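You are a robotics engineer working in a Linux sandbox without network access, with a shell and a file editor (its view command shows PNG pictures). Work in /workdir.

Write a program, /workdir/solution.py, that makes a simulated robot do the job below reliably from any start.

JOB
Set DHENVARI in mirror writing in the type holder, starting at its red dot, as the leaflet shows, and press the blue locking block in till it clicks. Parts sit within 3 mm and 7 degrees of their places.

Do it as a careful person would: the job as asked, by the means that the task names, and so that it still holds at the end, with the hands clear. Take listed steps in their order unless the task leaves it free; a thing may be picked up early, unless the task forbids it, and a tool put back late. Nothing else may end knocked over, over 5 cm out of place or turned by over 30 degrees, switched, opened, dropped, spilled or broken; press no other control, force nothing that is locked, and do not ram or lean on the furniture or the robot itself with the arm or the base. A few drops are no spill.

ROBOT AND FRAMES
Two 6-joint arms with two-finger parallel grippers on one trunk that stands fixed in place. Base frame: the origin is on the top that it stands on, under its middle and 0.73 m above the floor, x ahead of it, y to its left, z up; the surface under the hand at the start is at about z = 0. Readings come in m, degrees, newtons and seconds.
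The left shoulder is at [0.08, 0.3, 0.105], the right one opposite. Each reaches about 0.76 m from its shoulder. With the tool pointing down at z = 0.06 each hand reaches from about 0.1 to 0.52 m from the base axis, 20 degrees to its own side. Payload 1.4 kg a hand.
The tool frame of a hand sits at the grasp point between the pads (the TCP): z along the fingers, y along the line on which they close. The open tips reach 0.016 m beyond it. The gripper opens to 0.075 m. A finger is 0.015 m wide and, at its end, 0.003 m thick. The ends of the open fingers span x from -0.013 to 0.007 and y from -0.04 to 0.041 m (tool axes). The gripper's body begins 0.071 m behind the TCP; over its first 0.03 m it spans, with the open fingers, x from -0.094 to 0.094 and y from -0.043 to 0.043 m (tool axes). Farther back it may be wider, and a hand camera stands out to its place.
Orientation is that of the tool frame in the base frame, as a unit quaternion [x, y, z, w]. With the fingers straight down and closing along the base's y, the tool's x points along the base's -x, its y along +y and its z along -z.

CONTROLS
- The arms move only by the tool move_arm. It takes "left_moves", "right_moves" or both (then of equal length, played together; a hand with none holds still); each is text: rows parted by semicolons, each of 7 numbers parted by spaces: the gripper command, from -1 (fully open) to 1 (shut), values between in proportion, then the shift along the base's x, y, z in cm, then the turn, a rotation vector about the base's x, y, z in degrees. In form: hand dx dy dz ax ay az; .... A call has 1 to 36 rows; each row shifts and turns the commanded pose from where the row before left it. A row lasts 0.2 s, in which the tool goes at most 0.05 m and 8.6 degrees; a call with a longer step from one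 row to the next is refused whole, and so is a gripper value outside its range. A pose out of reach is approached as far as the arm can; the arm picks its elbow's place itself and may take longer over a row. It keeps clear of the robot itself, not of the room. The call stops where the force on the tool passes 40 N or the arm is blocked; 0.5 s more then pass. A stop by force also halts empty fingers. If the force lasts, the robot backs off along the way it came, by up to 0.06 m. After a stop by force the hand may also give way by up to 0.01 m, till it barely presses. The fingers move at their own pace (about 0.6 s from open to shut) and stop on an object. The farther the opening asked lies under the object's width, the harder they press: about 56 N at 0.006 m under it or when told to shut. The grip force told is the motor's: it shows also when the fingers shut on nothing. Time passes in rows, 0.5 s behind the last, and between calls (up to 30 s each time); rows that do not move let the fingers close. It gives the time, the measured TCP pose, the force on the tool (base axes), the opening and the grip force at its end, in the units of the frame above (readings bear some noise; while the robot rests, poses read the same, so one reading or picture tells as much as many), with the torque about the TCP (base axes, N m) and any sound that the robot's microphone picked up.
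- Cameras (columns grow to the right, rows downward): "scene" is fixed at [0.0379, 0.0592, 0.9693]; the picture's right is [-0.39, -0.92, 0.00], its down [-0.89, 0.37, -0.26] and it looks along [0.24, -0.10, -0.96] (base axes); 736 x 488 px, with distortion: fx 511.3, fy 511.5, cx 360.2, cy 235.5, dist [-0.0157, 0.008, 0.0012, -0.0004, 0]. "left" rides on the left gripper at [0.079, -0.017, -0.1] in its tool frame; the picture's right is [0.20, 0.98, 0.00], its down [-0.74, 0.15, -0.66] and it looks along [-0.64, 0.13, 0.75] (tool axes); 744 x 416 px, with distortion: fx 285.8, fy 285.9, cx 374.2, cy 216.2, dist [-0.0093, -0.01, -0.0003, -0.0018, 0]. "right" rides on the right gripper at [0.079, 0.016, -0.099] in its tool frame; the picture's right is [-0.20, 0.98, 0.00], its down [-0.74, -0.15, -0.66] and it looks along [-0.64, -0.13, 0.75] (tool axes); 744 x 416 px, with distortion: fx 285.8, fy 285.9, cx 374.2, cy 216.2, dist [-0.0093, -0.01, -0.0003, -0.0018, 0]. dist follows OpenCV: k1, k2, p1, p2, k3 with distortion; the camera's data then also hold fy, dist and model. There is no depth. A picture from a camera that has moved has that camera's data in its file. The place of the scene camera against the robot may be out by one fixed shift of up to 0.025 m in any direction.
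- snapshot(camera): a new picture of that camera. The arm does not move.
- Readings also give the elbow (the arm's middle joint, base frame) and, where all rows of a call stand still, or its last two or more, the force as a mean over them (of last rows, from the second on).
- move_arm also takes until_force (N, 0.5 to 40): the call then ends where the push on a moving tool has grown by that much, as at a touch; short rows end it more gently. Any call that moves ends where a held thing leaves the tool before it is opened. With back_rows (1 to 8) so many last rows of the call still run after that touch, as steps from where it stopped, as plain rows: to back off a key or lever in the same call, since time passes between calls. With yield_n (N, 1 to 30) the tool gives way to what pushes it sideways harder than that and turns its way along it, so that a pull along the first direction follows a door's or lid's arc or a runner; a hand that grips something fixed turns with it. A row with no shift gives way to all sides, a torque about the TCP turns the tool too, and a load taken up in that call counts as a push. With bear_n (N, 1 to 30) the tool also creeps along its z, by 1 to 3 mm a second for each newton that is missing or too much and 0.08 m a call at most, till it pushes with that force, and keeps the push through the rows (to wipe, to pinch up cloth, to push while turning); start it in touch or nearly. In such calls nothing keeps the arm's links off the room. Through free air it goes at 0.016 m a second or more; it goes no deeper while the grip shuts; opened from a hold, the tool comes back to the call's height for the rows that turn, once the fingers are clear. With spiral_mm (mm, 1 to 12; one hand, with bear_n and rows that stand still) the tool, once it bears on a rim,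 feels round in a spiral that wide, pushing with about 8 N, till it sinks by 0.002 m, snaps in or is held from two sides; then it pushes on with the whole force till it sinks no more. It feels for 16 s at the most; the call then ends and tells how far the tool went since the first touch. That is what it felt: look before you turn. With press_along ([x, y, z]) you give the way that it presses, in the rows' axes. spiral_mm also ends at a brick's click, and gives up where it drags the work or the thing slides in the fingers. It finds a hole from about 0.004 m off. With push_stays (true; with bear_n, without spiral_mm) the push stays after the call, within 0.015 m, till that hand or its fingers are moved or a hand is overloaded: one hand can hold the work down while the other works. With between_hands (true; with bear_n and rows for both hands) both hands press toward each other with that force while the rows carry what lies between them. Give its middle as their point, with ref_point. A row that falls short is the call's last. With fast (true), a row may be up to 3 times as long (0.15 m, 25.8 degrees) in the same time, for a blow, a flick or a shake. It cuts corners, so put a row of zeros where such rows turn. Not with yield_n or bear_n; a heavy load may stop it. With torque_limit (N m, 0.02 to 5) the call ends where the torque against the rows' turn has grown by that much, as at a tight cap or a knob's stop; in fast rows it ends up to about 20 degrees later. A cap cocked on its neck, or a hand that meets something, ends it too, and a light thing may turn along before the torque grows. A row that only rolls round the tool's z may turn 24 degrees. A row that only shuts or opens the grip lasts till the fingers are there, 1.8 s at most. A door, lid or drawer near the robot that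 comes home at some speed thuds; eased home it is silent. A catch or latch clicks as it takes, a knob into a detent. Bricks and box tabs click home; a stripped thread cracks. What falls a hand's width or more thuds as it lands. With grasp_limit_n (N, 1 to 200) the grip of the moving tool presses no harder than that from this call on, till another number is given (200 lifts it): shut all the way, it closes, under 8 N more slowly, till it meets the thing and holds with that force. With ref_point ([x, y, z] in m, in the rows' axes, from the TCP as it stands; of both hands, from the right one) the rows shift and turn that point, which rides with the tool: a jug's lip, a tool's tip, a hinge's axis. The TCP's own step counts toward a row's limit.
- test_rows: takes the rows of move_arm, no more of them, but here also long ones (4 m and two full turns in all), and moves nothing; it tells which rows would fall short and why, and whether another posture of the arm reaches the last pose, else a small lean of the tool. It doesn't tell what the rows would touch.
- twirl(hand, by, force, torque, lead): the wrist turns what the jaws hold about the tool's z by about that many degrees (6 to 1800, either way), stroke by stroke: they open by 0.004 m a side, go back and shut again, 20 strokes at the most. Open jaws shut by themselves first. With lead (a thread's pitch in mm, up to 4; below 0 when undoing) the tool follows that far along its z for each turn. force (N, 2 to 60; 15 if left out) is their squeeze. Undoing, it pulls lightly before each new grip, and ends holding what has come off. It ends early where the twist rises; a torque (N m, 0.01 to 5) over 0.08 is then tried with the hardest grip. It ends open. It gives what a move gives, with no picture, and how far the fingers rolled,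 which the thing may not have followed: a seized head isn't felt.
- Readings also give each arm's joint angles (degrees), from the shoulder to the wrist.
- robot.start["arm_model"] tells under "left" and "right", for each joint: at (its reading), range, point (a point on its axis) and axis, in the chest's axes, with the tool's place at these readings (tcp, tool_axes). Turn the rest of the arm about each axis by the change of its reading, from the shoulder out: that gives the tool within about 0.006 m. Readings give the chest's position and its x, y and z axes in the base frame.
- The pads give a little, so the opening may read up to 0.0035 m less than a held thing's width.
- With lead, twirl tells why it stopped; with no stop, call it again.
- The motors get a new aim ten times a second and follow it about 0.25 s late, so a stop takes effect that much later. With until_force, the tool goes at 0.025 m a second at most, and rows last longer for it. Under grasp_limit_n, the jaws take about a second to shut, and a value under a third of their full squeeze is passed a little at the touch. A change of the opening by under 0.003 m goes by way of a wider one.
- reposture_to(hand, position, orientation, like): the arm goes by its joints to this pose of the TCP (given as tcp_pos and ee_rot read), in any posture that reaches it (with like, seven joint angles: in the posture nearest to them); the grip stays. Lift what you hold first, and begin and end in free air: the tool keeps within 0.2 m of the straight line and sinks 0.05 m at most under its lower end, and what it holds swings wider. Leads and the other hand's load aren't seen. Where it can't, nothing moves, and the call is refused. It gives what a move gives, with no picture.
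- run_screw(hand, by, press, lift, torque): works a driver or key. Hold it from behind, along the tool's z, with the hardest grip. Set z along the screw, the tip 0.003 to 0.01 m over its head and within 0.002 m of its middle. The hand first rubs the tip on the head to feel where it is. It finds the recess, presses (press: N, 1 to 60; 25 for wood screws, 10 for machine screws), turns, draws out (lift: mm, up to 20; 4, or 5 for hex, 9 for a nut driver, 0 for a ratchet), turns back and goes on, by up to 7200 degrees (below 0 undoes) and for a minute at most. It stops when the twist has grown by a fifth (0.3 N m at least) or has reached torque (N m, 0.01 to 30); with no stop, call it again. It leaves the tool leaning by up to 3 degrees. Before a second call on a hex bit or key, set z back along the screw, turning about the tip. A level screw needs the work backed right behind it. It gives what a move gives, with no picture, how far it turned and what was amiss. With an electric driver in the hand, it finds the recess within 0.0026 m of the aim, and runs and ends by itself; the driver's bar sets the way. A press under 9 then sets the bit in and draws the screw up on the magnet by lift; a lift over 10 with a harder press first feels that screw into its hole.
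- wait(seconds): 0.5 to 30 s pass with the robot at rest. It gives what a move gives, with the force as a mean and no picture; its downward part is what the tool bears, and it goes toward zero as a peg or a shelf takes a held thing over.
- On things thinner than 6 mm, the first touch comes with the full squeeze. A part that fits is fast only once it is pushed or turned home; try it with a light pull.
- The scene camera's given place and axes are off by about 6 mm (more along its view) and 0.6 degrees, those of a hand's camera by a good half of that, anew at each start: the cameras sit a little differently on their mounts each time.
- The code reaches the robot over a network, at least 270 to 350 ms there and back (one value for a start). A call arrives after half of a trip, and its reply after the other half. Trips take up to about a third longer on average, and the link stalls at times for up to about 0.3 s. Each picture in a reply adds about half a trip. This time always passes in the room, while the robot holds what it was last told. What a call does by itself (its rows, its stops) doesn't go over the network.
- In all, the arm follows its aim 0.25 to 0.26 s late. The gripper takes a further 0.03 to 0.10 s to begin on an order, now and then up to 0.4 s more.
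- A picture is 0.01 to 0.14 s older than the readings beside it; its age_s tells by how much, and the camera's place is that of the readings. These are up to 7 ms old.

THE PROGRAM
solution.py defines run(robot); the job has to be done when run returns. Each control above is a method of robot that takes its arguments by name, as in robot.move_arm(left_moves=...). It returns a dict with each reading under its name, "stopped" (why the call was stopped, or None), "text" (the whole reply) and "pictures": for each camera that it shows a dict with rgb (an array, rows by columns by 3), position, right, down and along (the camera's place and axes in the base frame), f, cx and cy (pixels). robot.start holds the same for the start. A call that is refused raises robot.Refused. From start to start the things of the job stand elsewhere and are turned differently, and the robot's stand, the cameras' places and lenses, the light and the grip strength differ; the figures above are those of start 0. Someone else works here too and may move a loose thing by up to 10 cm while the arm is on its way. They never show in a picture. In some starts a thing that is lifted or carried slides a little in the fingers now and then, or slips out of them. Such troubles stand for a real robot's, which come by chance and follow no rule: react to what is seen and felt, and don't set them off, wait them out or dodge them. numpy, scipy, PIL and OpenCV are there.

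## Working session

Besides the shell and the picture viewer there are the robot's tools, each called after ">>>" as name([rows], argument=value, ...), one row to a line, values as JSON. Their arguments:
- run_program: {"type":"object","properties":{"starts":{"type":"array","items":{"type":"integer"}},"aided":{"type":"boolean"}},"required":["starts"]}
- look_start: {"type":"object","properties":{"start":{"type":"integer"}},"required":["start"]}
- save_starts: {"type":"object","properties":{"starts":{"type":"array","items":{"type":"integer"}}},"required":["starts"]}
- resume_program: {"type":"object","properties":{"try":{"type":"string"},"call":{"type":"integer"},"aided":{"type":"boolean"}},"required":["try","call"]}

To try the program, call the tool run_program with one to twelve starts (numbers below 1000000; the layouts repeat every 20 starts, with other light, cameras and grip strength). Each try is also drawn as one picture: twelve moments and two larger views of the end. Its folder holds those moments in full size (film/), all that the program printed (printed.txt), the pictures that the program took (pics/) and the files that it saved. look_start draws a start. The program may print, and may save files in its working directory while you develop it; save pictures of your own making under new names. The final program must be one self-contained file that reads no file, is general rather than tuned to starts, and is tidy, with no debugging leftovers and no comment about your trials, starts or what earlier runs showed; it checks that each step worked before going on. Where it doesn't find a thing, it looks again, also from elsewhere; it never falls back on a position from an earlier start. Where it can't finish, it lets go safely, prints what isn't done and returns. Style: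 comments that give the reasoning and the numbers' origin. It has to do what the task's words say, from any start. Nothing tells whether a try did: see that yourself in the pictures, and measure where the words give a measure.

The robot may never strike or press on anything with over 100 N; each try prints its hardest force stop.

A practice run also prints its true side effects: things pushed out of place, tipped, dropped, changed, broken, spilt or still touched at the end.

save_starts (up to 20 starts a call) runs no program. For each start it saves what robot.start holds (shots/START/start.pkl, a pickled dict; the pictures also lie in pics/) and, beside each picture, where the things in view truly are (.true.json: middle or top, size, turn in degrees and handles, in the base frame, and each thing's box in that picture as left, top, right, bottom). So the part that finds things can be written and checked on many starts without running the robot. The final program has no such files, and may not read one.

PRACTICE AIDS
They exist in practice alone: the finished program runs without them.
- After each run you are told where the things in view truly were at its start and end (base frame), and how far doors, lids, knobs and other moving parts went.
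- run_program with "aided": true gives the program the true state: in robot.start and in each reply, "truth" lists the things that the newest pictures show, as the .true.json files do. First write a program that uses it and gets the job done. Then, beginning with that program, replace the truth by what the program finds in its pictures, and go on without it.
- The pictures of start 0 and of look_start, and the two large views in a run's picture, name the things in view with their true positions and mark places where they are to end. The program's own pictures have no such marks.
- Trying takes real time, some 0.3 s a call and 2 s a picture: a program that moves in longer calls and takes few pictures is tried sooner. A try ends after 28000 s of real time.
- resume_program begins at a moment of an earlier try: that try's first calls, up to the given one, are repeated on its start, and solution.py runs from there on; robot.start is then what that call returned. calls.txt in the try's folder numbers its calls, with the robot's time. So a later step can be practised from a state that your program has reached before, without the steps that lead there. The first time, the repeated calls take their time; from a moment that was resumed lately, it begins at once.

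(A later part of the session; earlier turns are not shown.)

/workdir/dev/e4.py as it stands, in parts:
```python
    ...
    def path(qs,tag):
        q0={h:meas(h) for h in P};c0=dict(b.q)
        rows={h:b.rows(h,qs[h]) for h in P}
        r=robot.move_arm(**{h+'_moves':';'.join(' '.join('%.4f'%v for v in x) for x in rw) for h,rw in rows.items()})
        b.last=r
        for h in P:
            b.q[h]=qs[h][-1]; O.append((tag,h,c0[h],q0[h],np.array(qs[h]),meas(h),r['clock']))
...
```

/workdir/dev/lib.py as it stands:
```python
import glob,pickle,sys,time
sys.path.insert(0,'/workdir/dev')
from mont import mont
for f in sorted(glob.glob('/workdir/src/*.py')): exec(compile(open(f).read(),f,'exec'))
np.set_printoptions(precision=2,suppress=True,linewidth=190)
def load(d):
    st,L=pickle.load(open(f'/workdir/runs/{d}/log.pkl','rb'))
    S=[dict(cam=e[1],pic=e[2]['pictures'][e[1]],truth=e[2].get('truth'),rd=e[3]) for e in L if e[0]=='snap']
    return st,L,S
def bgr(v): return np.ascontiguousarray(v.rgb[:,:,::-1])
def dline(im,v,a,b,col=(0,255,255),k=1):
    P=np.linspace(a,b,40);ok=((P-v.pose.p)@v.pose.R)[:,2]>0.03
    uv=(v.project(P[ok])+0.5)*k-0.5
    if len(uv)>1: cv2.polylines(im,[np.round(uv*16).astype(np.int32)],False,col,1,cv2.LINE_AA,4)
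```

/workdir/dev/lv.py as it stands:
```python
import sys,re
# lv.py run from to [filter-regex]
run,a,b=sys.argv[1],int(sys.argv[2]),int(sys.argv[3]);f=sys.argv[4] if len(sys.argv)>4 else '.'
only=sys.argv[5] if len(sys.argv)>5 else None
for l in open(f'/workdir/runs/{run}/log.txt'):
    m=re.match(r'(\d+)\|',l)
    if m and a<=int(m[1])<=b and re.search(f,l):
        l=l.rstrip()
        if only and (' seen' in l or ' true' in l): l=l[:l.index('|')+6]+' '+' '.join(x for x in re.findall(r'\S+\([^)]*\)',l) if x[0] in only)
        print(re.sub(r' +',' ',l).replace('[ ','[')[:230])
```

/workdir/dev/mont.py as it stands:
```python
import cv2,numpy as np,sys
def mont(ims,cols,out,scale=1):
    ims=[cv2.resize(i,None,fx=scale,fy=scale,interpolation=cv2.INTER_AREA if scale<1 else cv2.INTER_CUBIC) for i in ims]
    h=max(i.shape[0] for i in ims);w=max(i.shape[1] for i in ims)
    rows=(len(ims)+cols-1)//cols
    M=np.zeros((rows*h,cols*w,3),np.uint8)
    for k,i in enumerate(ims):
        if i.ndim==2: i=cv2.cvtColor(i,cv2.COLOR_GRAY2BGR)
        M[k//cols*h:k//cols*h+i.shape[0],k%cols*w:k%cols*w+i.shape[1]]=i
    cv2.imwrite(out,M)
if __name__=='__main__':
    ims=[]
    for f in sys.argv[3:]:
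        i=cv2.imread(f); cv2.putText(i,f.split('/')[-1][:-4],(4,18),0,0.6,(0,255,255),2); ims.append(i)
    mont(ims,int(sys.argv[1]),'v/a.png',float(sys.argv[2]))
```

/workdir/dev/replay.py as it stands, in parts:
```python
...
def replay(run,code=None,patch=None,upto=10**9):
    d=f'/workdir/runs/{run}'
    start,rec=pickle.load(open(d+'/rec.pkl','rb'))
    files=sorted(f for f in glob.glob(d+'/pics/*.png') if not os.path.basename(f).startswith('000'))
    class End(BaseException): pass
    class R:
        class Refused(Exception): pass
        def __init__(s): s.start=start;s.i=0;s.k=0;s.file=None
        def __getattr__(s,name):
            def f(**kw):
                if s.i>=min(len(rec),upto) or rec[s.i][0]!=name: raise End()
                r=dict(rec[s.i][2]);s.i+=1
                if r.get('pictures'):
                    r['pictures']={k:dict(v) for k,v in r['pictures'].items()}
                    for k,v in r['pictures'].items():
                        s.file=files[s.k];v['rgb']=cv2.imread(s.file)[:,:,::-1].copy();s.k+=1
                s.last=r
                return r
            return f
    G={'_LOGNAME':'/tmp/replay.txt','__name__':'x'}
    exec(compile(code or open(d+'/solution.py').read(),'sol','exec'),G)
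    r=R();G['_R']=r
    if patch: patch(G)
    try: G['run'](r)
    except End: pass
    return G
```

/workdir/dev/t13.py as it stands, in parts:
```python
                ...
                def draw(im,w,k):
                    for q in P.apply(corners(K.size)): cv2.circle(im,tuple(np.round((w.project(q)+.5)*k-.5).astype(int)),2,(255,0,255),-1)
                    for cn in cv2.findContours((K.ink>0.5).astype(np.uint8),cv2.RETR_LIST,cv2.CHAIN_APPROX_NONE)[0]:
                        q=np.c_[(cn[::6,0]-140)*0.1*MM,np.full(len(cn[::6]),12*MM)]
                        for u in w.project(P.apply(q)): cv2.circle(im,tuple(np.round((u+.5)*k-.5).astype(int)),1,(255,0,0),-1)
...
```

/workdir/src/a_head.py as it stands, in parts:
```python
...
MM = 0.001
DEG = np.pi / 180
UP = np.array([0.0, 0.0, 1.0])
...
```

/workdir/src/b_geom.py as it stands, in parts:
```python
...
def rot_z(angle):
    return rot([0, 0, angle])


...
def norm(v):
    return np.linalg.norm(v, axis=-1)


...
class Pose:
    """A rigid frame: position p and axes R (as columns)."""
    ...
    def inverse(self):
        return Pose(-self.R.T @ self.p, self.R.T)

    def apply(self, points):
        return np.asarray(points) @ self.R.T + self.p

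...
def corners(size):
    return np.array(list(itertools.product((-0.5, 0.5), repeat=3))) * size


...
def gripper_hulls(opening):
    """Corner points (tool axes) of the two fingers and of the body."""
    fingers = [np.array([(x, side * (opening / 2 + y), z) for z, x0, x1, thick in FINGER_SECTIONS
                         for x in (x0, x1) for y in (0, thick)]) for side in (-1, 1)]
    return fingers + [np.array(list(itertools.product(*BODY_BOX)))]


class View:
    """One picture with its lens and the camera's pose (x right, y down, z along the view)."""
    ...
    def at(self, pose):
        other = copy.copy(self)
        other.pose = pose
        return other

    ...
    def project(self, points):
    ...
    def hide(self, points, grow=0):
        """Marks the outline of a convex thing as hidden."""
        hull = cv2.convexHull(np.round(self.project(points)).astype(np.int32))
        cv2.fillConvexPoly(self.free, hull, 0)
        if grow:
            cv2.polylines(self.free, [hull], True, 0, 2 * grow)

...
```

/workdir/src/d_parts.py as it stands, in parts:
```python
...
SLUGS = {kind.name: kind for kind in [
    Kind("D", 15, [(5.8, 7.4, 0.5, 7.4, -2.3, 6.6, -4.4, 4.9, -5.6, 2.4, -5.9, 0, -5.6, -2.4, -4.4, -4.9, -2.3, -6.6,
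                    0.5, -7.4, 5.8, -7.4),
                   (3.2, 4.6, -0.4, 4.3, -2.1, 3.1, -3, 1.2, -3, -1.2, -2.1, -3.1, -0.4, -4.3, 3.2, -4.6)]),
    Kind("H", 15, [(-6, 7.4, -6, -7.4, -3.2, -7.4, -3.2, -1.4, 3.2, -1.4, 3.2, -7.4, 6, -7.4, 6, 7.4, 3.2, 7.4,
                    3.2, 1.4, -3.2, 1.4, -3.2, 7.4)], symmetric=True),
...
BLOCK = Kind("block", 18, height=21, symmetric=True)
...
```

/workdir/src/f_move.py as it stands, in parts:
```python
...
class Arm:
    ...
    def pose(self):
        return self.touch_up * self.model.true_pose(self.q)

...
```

```bash
cd /workdir; cat > dev/lk.py <<'E'
from lib import *
import os
def log(*a): pass
def nm(t): return 'block' if 'block' in t['name'] else t['name'][7].upper()
KINDS=dict(SLUGS,block=BLOCK)
def looks(run):
    d=f'/workdir/runs/{run}';L=pickle.load(open(d+'/looks.pkl','rb'))
    files=sorted(f for f in glob.glob(d+'/pics/*.png') if not os.path.basename(f).startswith('000'))
    files.sort(key=lambda f:int(os.path.basename(f).split('_')[0]))
    for l in L: l['file']=files[l['k']];l['run']=run
    return L
def mkview(l,mask=True):
    v=View(dict(l['pic'],rgb=cv2.imread(l['file'])[:,:,::-1].copy()));v.pose=Pose(l['p'],l['R'])
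    if mask:
        for h in gripper_hulls(l['opening']): v.hide(Pose(*l['tool']).apply(h),2)
    return v
def truth(l,name):
    return next((t for t in l['truth'] or [] if ('slug' in t['name'] or 'block' in t['name']) and nm(t)==name),None)
def drawpart(im,v,kind,pose,col=(255,0,255),k=1):
    for q in pose.apply(corners(kind.size-kind.relief*UP)-kind.relief/2*UP): cv2.circle(im,tuple(np.round((v.project(q)+.5)*k-.5).astype(int)),2,col,-1)
    for cn in cv2.findContours((kind.ink>0.5).astype(np.uint8),cv2.RETR_LIST,cv2.CHAIN_APPROX_NONE)[0]:
        q=np.c_[(cn[::8,0]-140)*0.1*MM,np.full(len(cn[::8]),12*MM)]
        for u in v.project(pose.apply(q)): cv2.circle(im,tuple(np.round((u+.5)*k-.5).astype(int)),1,col,-1)
def zoom(v,c,draw,txt,k=4,n=80,mask=False):
    uv=v.project(c);x0,y0=int(uv[0]-n/2),int(uv[1]-n/2)
    x0=np.clip(x0,0,744-n);y0=np.clip(y0,0,416-n)
    w=v.at(v.pose);w.middle=v.middle-(x0,y0);w.rgb=v.rgb[y0:y0+n,x0:x0+n]
    im=cv2.resize(bgr(w),None,fx=k,fy=k,interpolation=cv2.INTER_CUBIC)
    im=(255*(im/255.)**0.65).astype(np.uint8)
    if mask: cv2.drawContours(im,cv2.findContours(cv2.resize(v.free[y0:y0+n,x0:x0+n],None,fx=k,fy=k).round().astype(np.uint8),cv2.RETR_LIST,cv2.CHAIN_APPROX_NONE)[0],-1,(0,255,0),1)
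    if draw: draw(im,w,k)
    cv2.putText(im,txt,(2,14),0,0.5,(255,255,255),1);return im
E
cat > dev/t15.py <<'E'
from lk import *
L=pickle.load(open('dev/l8a.pkl','rb'))+pickle.load(open('dev/l8b.pkl','rb'))
ims=[]
for run,calls in (('008_start7',(263,266,268)),('008_start11',(208,211)),('008_start0',(324,)),('008_start3',(68,76,79,81)),('008_start9',(340,342))):
    for c in calls:
        i=next(i for i,l in enumerate(L) if l['run']==run and l['call']==c);l=L[i];v=mkview(l)
        if l['held']: K=KINDS[l['held'][0]];P=Pose(*l['tool'])*Pose(*l['held'][1:])
        else:
            t=min((t for t in l['truth'] if 'slug' in t['name']),key=lambda t:norm(np.array(t['centre'])-l['org']-l['tool'][0]));K=KINDS[nm(t)];P=Pose(np.array(t['centre'])-l['org'],rot_z(t['yaw']*DEG))
        t=truth(l,K.name);e=(np.array(t['centre'])-l['org']-P.p)@l['tool'][1]*1e3
        ims.append(zoom(v,P.p,lambda im,w,k:drawpart(im,w,K,P,k=k),'%s %d %s'%(run[9:],c,e.round(1)),5,80,True))
mont(ims,4,'v/a.png')
E
python dev/t15.py
```

```text
(no output)
```

View /workdir/v/a.png

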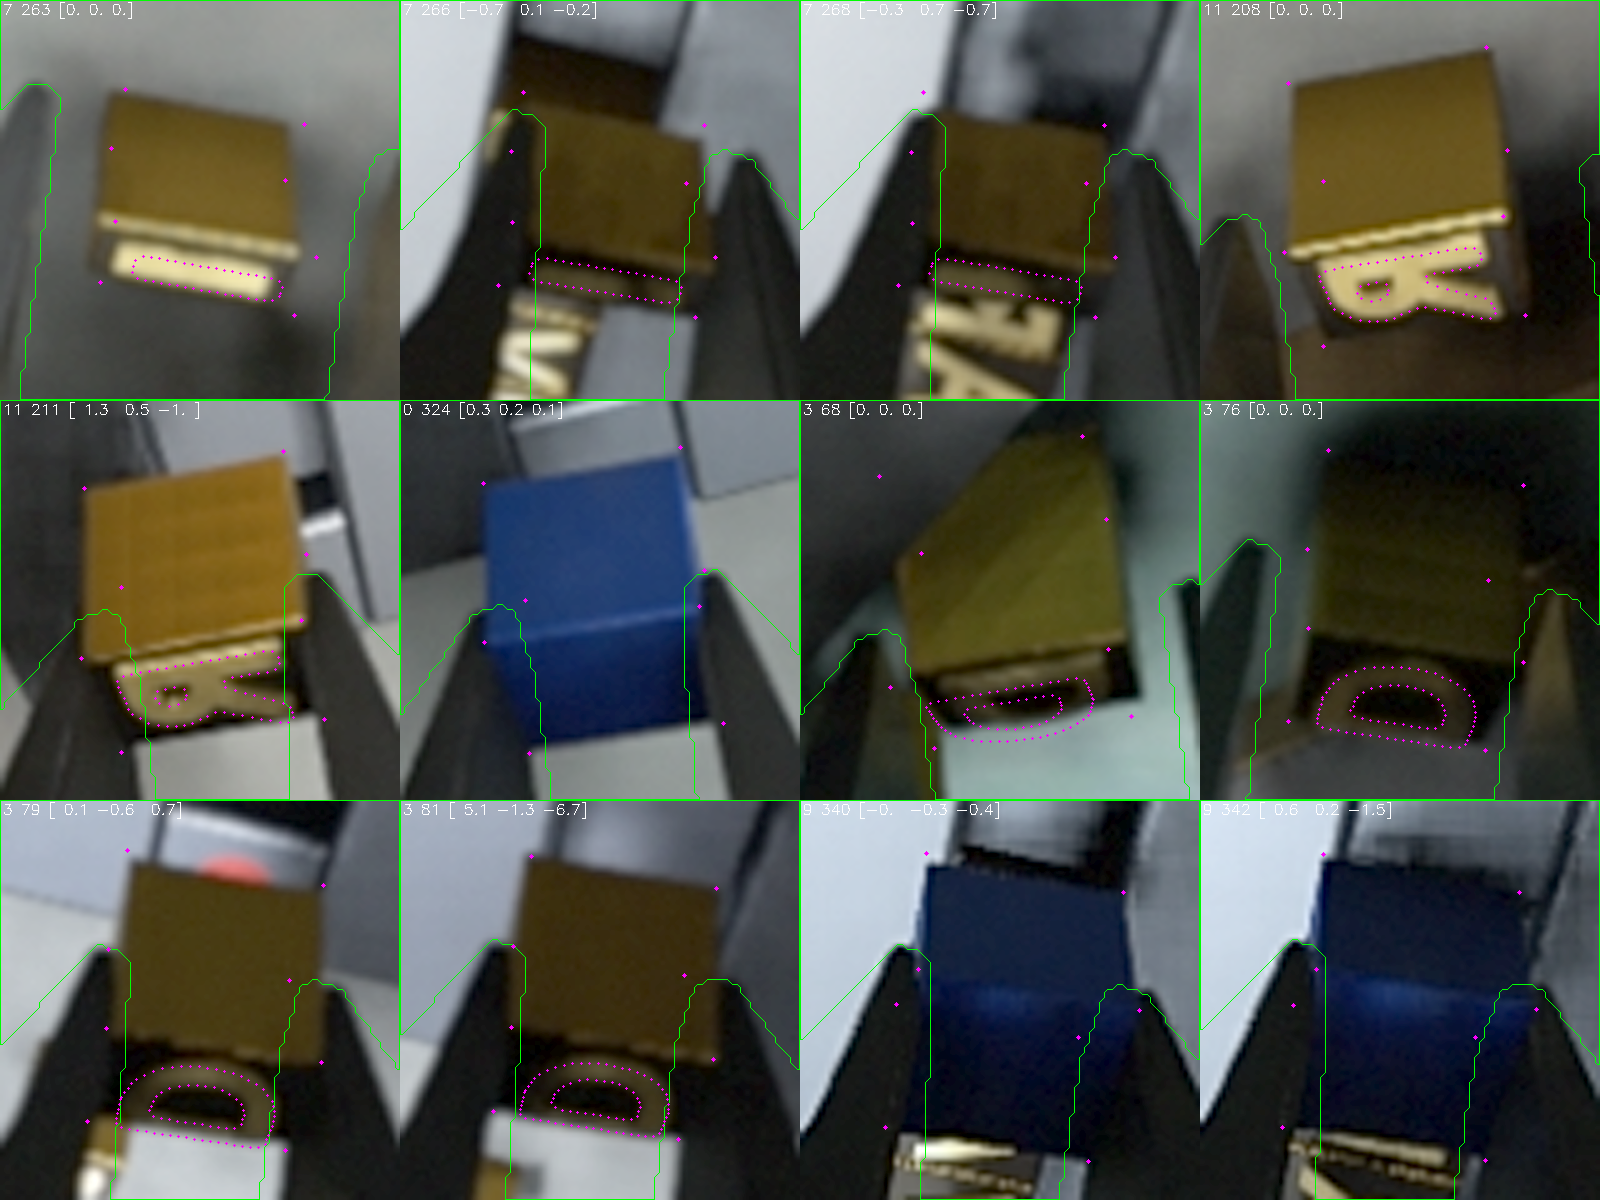

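```bash
cd /workdir; cat > dev/t16.py <<'E'
from lk import *
def table(L):
  last=None;first=None
  for l in L:
    if not l['held']: first=None;continue
    t=truth(l,l['held'][0]) if l['held'][0]!='?' else min((t for t in l['truth'] if 'slug' in t['name']),key=lambda t:norm(np.array(t['centre'])-l['org']-l['tool'][0]))
    T=Pose(*l['tool'])
    if first is None: first=Pose(*l['held'][1:]);print('\n%s %d %s'%(l['run'][4:],l['call'],l['held'][0]),end=' ')
    if t is None: print('[-]',end='');continue
    e=(T.inverse().apply(np.array(t['centre'])-l['org'])-first.p)*1e3
    print('[%.0f %.0f %.0f t%.0f]'%(*e,t['tilt']-np.degrees(np.arccos((T*first).R[2,2]))),end='')
if __name__=='__main__':
  L=pickle.load(open('dev/l8a.pkl','rb'))+pickle.load(open('dev/l8b.pkl','rb'))
  table(L)
E
python dev/t16.py | awk '{printf "%s; ",$0} END{print ""}' | sed 's/-0 /0 /g; s/-0\]/0]/g; s/start//g'; python dev/lv.py 008_start9 218 242 'foot|held|play|true|seen|grip|SETB|PLAN' A | cut -c1-170
```

```text
; 7 70 D [0 -1 0 t0][0 0 1 t0]; 7 88 H [1 0 1 t0][-1 0 2 t0]; 7 106 E [-2 0 3 t1][-2 1 2 t0]; 7 124 E [-1 0 0 t0][0 0 0 t0]; 7 145 E [-1 0 1 t-1][0 0 1 t-1]; 7 163 N [0 -1 1 t0]; 7 175 N [1 1 -1 t-1][0 0 -1 t0]; 7 196 V [0 0 4 t0][0 0 5 t1]; 7 214 A [2 0 -1 t0][1 1 -2 t0]; 7 233 R [-1 0 1 t0]; 7 248 R [-1 0 0 t0][0 0 0 t0]; 7 266 I [-1 0 0 t0][0 1 -1 t0]; 0 70 D [0 0 1 t0][0 0 0 t0]; 0 91 D [0 0 0 t-1][0 0 0 t-1]; 0 110 H [0 0 0 t-1][0 0 0 t-1]; 0 143 E [-1 -1 -4 t0]; 0 157 E [1 0 0 t0]; 0 178 E [2 0 -2 t0]; 0 191 E [-1 0 0 t0][-1 0 0 t0]; 0 212 N [-1 0 1 t0][0 0 0 t-1]; 0 231 V [0 0 0 t0][0 0 1 t0]; 0 249 A [1 -1 -1 t0][1 0 -1 t0]; 0 268 R [0 0 0 t0]; 0 282 R [0 -1 1 t0][0 0 0 t1]; 0 300 I [0 0 0 t1][0 0 1 t1]; 0 324 block [0 0 0 t0][0 0 0 t0]; 11 71 D [0 1 1 t0][0 0 1 t0]; 11 90 H [0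 0 -1 t-1][0 0 -1 t0]; 11 109 E [-1 0 1 t0][-2 0 2 t1]; 11 127 N [0 1 0 t-1][0 1 0 t0]; 11 145 V [0 0 0 t0]; 11 157 V [1 0 0 t-1][0 1 1 t0]; 11 176 A [1 -1 0 t1]; 11 188 A [0 0 0 t0][-1 0 0 t0]; 11 211 R [1 0 -1 t0][1 0 -1 t0]; 3 79 D [0 -1 1 t0][0 0 0 t0]; 9 74 D [1 0 -1 t0][0 0 0 t0]; 9 95 D [0 0 1 t-1][0 0 0 t0]; 9 114 H [-1 0 0 t-1][-1 0 0 t0]; 9 132 E [1 -1 0 t0][0 0 0 t0]; 9 150 N [-1 0 1 t-1][0 0 1 t0]; 9 171 V [0 0 1 t0]; 9 185 V [0 0 1 t0]; 9 197 V [1 1 -1 t-1][1 0 -1 t0]; 9 216 A [-1 0 4 t-1][-1 0 4 t0]; 9 247 A [0 0 1 t0][1 0 0 t1]; 9 267 R [0 0 -1 t-1][1 0 -1 t0]; 9 288 I [-1 0 1 t0][0 0 1 t0]; 9 317 block [1 0 -1 t0][1 0 -1 t0]; 9 340 block [0 0 0 t0][0 1 -1 t0]; 
218| held A 0.89 0.66 [-1. 0.3 1.3 -0. 0.5 -0. ] now [-5.4 1.2 25.2]
218| seen 
218| true A(-3 24 56|-90 t6)
218| foot A [-3.8 6. 14.8] [1.1 6.2 -0.2]
219| play left 5 t 455.7 tcp [1.1 25. 65. ] off [0.4 -2.4 2. 0.2 -0.3 -0.1] F [2.3, -3.9, 2.7] op 0.0189
219| foot A [-1.4 3.8 4. ] [0.2 5.7 -0.1]
220| play left 6 t 457.8 tcp [5.6 27.5 64.7] off [-7.1 0. 5.7 0. 0.2 0.1] F [-6.3, 3.6, -0.8] op 0.0189
220| foot A [2.8 6.1 3.7] [0. 6.2 0.1]
221| play left 6 t 459.8 tcp [-0.3 27.7 56.3] off [0.8 0.3 3.2 0. -0. -0.1] F [5.3, -5.3, 4.2] op 0.0189
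221| foot A [0.9 6.3 -4.7] [0. -0. -0.1]
222| play left 9 t 462.5 tcp [-0.8 17.8 63.7] off [0.4 6.4 3. 0.5 0. 0.2] F [-3.4, 5.4, -1.1] op 0.0189
222| foot A [0.4 -5.2 2.9] [-2.5 0. 0.2]
223| play left 10 t 465.3 tcp [0. 20.7 62. ] off [1.2 -0.4 1. -0.4 -0.1 0.2] F [0.5, -2.2, 0.7] op 0.0189
223| foot A [1.3 -1.6 1.1] [-1.4 -0.1 0.2]
224| play left 1 t 466.6 tcp [0.1 20.8 61.9] off [1.3 -0.3 0.9 -0.4 -0.1 0.2] F [1.7, -2.0, 0.4] op 0.032
225| play left 4 t 468.3 tcp [-1.4 23.2 76.2] off [-0.2 2.1 -5.9 0.4 0.5 0.2] F [0.0, -0.3, -2.9] op 0.032
226| seen A(0.4 17.7 36.0|-90 up|0.97 0.43)
226| true A(-0 17 36|-90 t0)
226| SETBACK A it has not come to sit in its place
226| PLAN A left 1 -14. 0.034 0.02 None
227| play left 5 t 472. tcp [1.4 20. 81.2] off [1.1 -1.5 -1.1 0.8 0.1 0.1] F [2.6, -4.4, 0.4] op 0.0441
228| seen A(0.2 19.2 36.0|-90 up|0.96 0.44)
228| true A(-0 17 36|-90 t0)
229| play left 11 t 476.5 tcp [0.7 23. 72.2] off [0.5 -0. -1.1 0.1 -0. 0. ] F [0.1, -0.3, -0.6] op 0.0342
230| play left 12 t 479.8 tcp [0.3 22.6 54.6] off [0.1 -0.4 1.4 -0.2 -0.1 -0.1] F [-1.4, 0.5, -0.6] op 0.0342
231| seen A(0.2 18.0 36.0|-89 up|0.94 0.28)
231| true A(-0 17 36|-90 t0)
232| play left 1 t 481.9 tcp [0.2 22. 54.5] off [-0.4 -0.1 1.4 -0.3 0.2 -0.2] F [-0.8, 0.1, -0.3] op 0.0191
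232| gripped A 0.02 0.0191
233| EXTRA {'stopped in row 7 (left hand)': 'the held thing left the tool; the commanded pose is now the measured one'}
233| play left 7 t 484.3 tcp [0.6 23.8 99. ] off [-0.5 -1.7 1.9 -0.1 -2.7 -0.3] F [5.0, -3.0, 2.0] op 0. stopped in row 7 (left hand): the held thing left the tool; the c
233| SETBACK A the left arm was stopped: stopped in row 7 (left hand): the held thing left the tool; the commanded pose is now the measured one
234| play left 9 t 489. tcp [-0.4 25.2 100. ] off [-1. 1.4 1. -0. 0.2 0.1] F [0.4, -0.1, 0.3] op 0.075
235| play left 5 t 490.9 tcp [-58.8 19. 111.5] off [0.5 -1.7 1.4 -1. -0.2 -0.3] F [-3.0, 6.6, -3.7] op 0.075
236| seen A(0.2 25.3 36.0|-91 up|0.98 0.52)
236| true A(-0 25 36|-90 t0)
236| PLAN A right 1 -14. 0.034 0.02 None
237| play left 13 t 495.6 tcp [-47. 464.3 114.5] off [0.5 -1.1 0.3 0.1 0.1 -0.7] F [0.5, -1.4, -0.5] op 0.075
238| play right 15 t 499.6 tcp [5.3 19.4 84. ] off [5.2 -3.5 1.8 -0.3 -0.1 -0. ] F [-2.0, -2.7, 0.5] op 0.044
239| seen A(0.3 25.4 36.0|-88 up|0.97 0.53)
239| true A(-0 25 36|-90 t0)
240| play right 11 t 503.8 tcp [5.1 24. 72. ] off [4.7 1.1 -1.2 -0.1 -0. 0.4] F [1.4, 0.8, 1.0] op 0.0337
241| play right 12 t 507. tcp [1.2 21.9 51.2] off [0.9 -1.1 -2.1 -0.4 0.2 0.3] F [-0.6, -1.7, -1.3] op 0.0337
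242| seen A(-0.1 25.6 36.0|-90 up|0.95 0.51)
242| true A(-0 25 36|-90 t0)
```

```bash
cd /workdir; python dev/lv.py 008_start10 228 252 'play|PLAN|SETB|exam|read|seen|true' 'R?' | cut -c1-180; grep -n "PLAN R" runs/008_start10/log.txt | cut -c1-150; python dev/lv.py 008_start11 136 144 'play|PLAN|SETB' | cut -c1-150;  python dev/lv.py 008_start2 70 76 'play|PLAN|SETB' | cut -c1-150
```

```text
228| play left 11 t 477. tcp [-0.9 23.4 97.7] off [-2. -1.2 1.4 0. -0.9 -0. ] F [-4.6, 5.7, -3.9] op 0.0187
229| seen 
229| true 
230| play left 12 t 481.3 tcp [-0.6 26.2 69.6] off [-1.1 -0.9 -3.3 0.2 0.3 -0. ] F [0.4, -0.2, -1.1] op 0.0187
231| seen 
231| true 
232| play left 5 t 484.4 tcp [1.1 26.6 63. ] off [0.6 -1.7 3.5 -0.4 0.1 0.1] F [1.1, -1.0, 1.8] op 0.0187
233| play left 6 t 486.4 tcp [5.3 27.9 59.2] off [-7.2 -0.4 3.7 0.1 0.6 -0. ] F [-0.7, -1.3, 0.3] op 0.0187
234| play left 6 t 488.4 tcp [0.3 27.7 53.3] off [1.4 -0.5 3.8 -0.5 0.6 -0.2] F [5.7, -5.3, 3.5] op 0.0187
235| play left 9 t 491.1 tcp [-0.2 18.3 59.8] off [0.8 6.2 2.7 0.5 0. -0.1] F [-1.1, 5.1, -1.8] op 0.0187
236| play left 10 t 493.9 tcp [-0.1 20.9 59.5] off [0.9 -1. 2. -0.7 0. -0.1] F [-0.2, 0.5, -0.4] op 0.0187
237| play left 1 t 495.2 tcp [-0. 21. 59.5] off [1. -0.9 2. -0.7 0. -0.1] F [-0.6, 1.4, -1.3] op 0.0323
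238| play left 4 t 496.8 tcp [-0.9 22.3 79.6] off [0.2 0.3 -2.5 -0. 0.6 -0.2] F [-0.9, 2.8, -2.6] op 0.0323
239| seen 
239| true 
240| play left 16 t 502.2 tcp [-142.1 -134.6 78.5] off [1.9 -0.3 -3.6 0.4 0.2 -0.5] F [1.5, -4.6, 1.3] op 0.0747
241| seen ?(-115.2 -205.7 7.0|6 [1. 0.1 0. ]|0.00 0.65)
241| true R(-118 -206 7|-79 t90)
241| SETBACK R the left arm has no free way
242| play left 3 t 504.7 tcp [-138. -151.3 87.3] off [0.2 0.5 5.1 -1. -0.2 0.4] F [-1.0, 8.3, -3.0] op 0.0747
243| seen ?(-114.8 -205.9 7.0|6 [1. 0.1 0. ]|0.00 0.69)
243| true R(-118 -206 7|-79 t90)
244| play left 16 t 509.8 tcp [-111.8 -154.5 87.5] off [0.2 1. 5.4 -0.1 -0.5 0. ] F [-2.7, 5.3, -1.2] op 0.0747
245| seen ?(-116.9 -206.5 7.0|11 [1. 0.2 0. ]|0.00 0.74)
245| true R(-118 -206 7|-79 t90)
246| play left 22 t 515.9 tcp [-26.7 465. 115.3] off [4. -1.2 0.7 -0.3 -0.2 -0.9] F [-0.2, -1.0, -1.4] op 0.0747
247| play right 17 t 520.3 tcp [-98.8 -219.1 85.6] off [0.6 -0.8 3.4 -0.4 -0.1 -0.7] F [2.3, -0.2, 1.7] op 0.075
248| seen ?(-116.5 -204.9 7.0|9 [1. 0.2 0. ]|0.00 0.65)
248| true R(-118 -206 7|-79 t90)
248| examined ? [-116.5 -204.9 7. ] (array([0., 0., 0.]), array([-116.4, -205.5, 7. ]), array([-1., 0., 0.]), [np.float64(0.57), np.float64(0.66), np.float64(0.59)])
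248| read ? [1. 0.1 0. ] [-1. 0. 0.] [np.float64(0.0), np.float64(0.0), np.float64(0.0)]
248| PLAN ? right 2 0. 0.038 0.024 (array([-65., -100., 12.]), 0, 0)
249| play right 6 t 536.5 tcp [-117.9 -207. 81.9] off [-1.6 0. -0.1 0.4 0.1 0.1] F [-0.9, -1.6, -0.9] op 0.0478
250| seen ?(-116.0 -205.5 7.0|8 [1. 0.1 0. ]|0.00 0.66)
250| true R(-118 -206 7|-79 t90)
251| play right 11 t 540.5 tcp [-117.1 -206.3 39.6] off [-1.1 0.8 1.1 -0.1 0. -0.1] F [-0.8, 1.3, -0.4] op 0.0381
252| play right 12 t 543.8 tcp [-115.6 -206.7 18.6] off [0.3 0.3 0.1 -0.1 -0.1 0.1] F [-1.4, -0.5, -0.3] op 0.0381
807:380| PLAN R right 0 41. 0.028 0.014 (array([ -65., -100.,   12.]), 90, -42)
853:397| PLAN R left 1 0. 0.034 0.02 None
136| play right 4 t 302.1 tcp [0.3 -17.6 76.4] off [0.4 -0.6 -5.8 -0.7 0.4 0. ] F [0.4, -0.7, -1.9] op 0.0322
137| PLAN V right 1 0. 0.034 0.02 None
138| play right 12 t 306.8 tcp [-79. -157.1 82. ] off [1. -0.2 -0. -0.5 0.1 0.6] F [1.1, 2.2, 0.9] op 0.044
140| play right 11 t 311.1 tcp [-80.2 -156.2 61.2] off [-0.3 0.2 0.2 0. 0.1 0.2] F [-0.4, 1.1, -1.0] op 0.0343
141| play right 12 t 314.5 tcp [-80.2 -156.5 41.4] off [-0.3 -0.1 0.5 -0. -0. -0.1] F [-0.6, -0.5, -1.4] op 0.0343
143| play right 1 t 316.7 tcp [-79.8 -156.6 41.3] off [-0.3 0.1 0.5 -0. -0. -0.1] F [-2.3, -1.8, -0.2] op 0.019
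143| SETBACK V the right arm has no free way
144| play right 8 t 319.3 tcp [-67.6 -150.2 94.2] off [-1.7 -0.2 -0.9 0.3 -0.3 0.6] F [-2.3, 0.6, -1.6] op 0.019
70| SETBACK D what was taken for a part does not show from other sides
71| play left 2 t 142.9 tcp [-59. 240.6 108.5] off [-2. -1.4 -1.5 -0.1 0.4 -0.6] F [-0.2, 1.0, 0.7] op 0.075
72| SETBACK D what was taken for a part does not show from other sides
73| play left 3 t 146.8 tcp [-46.3 278.5 107.7] off [-2.6 -2.6 -2.3 -0.2 0.4 -0.6] F [-1.9, -2.9, -2.9] op 0.075
74| SETBACK D the left arm has no free way
74| SETBACK D the left arm has no free way
74| SETBACK D the left arm has no free way
75| play left 9 t 151.5 tcp [-19.2 362.4 110.5] off [-0.9 -2.2 -0.3 0.1 0.1 0. ] F [-3.6, -2.4, -2.0] op 0.075
```

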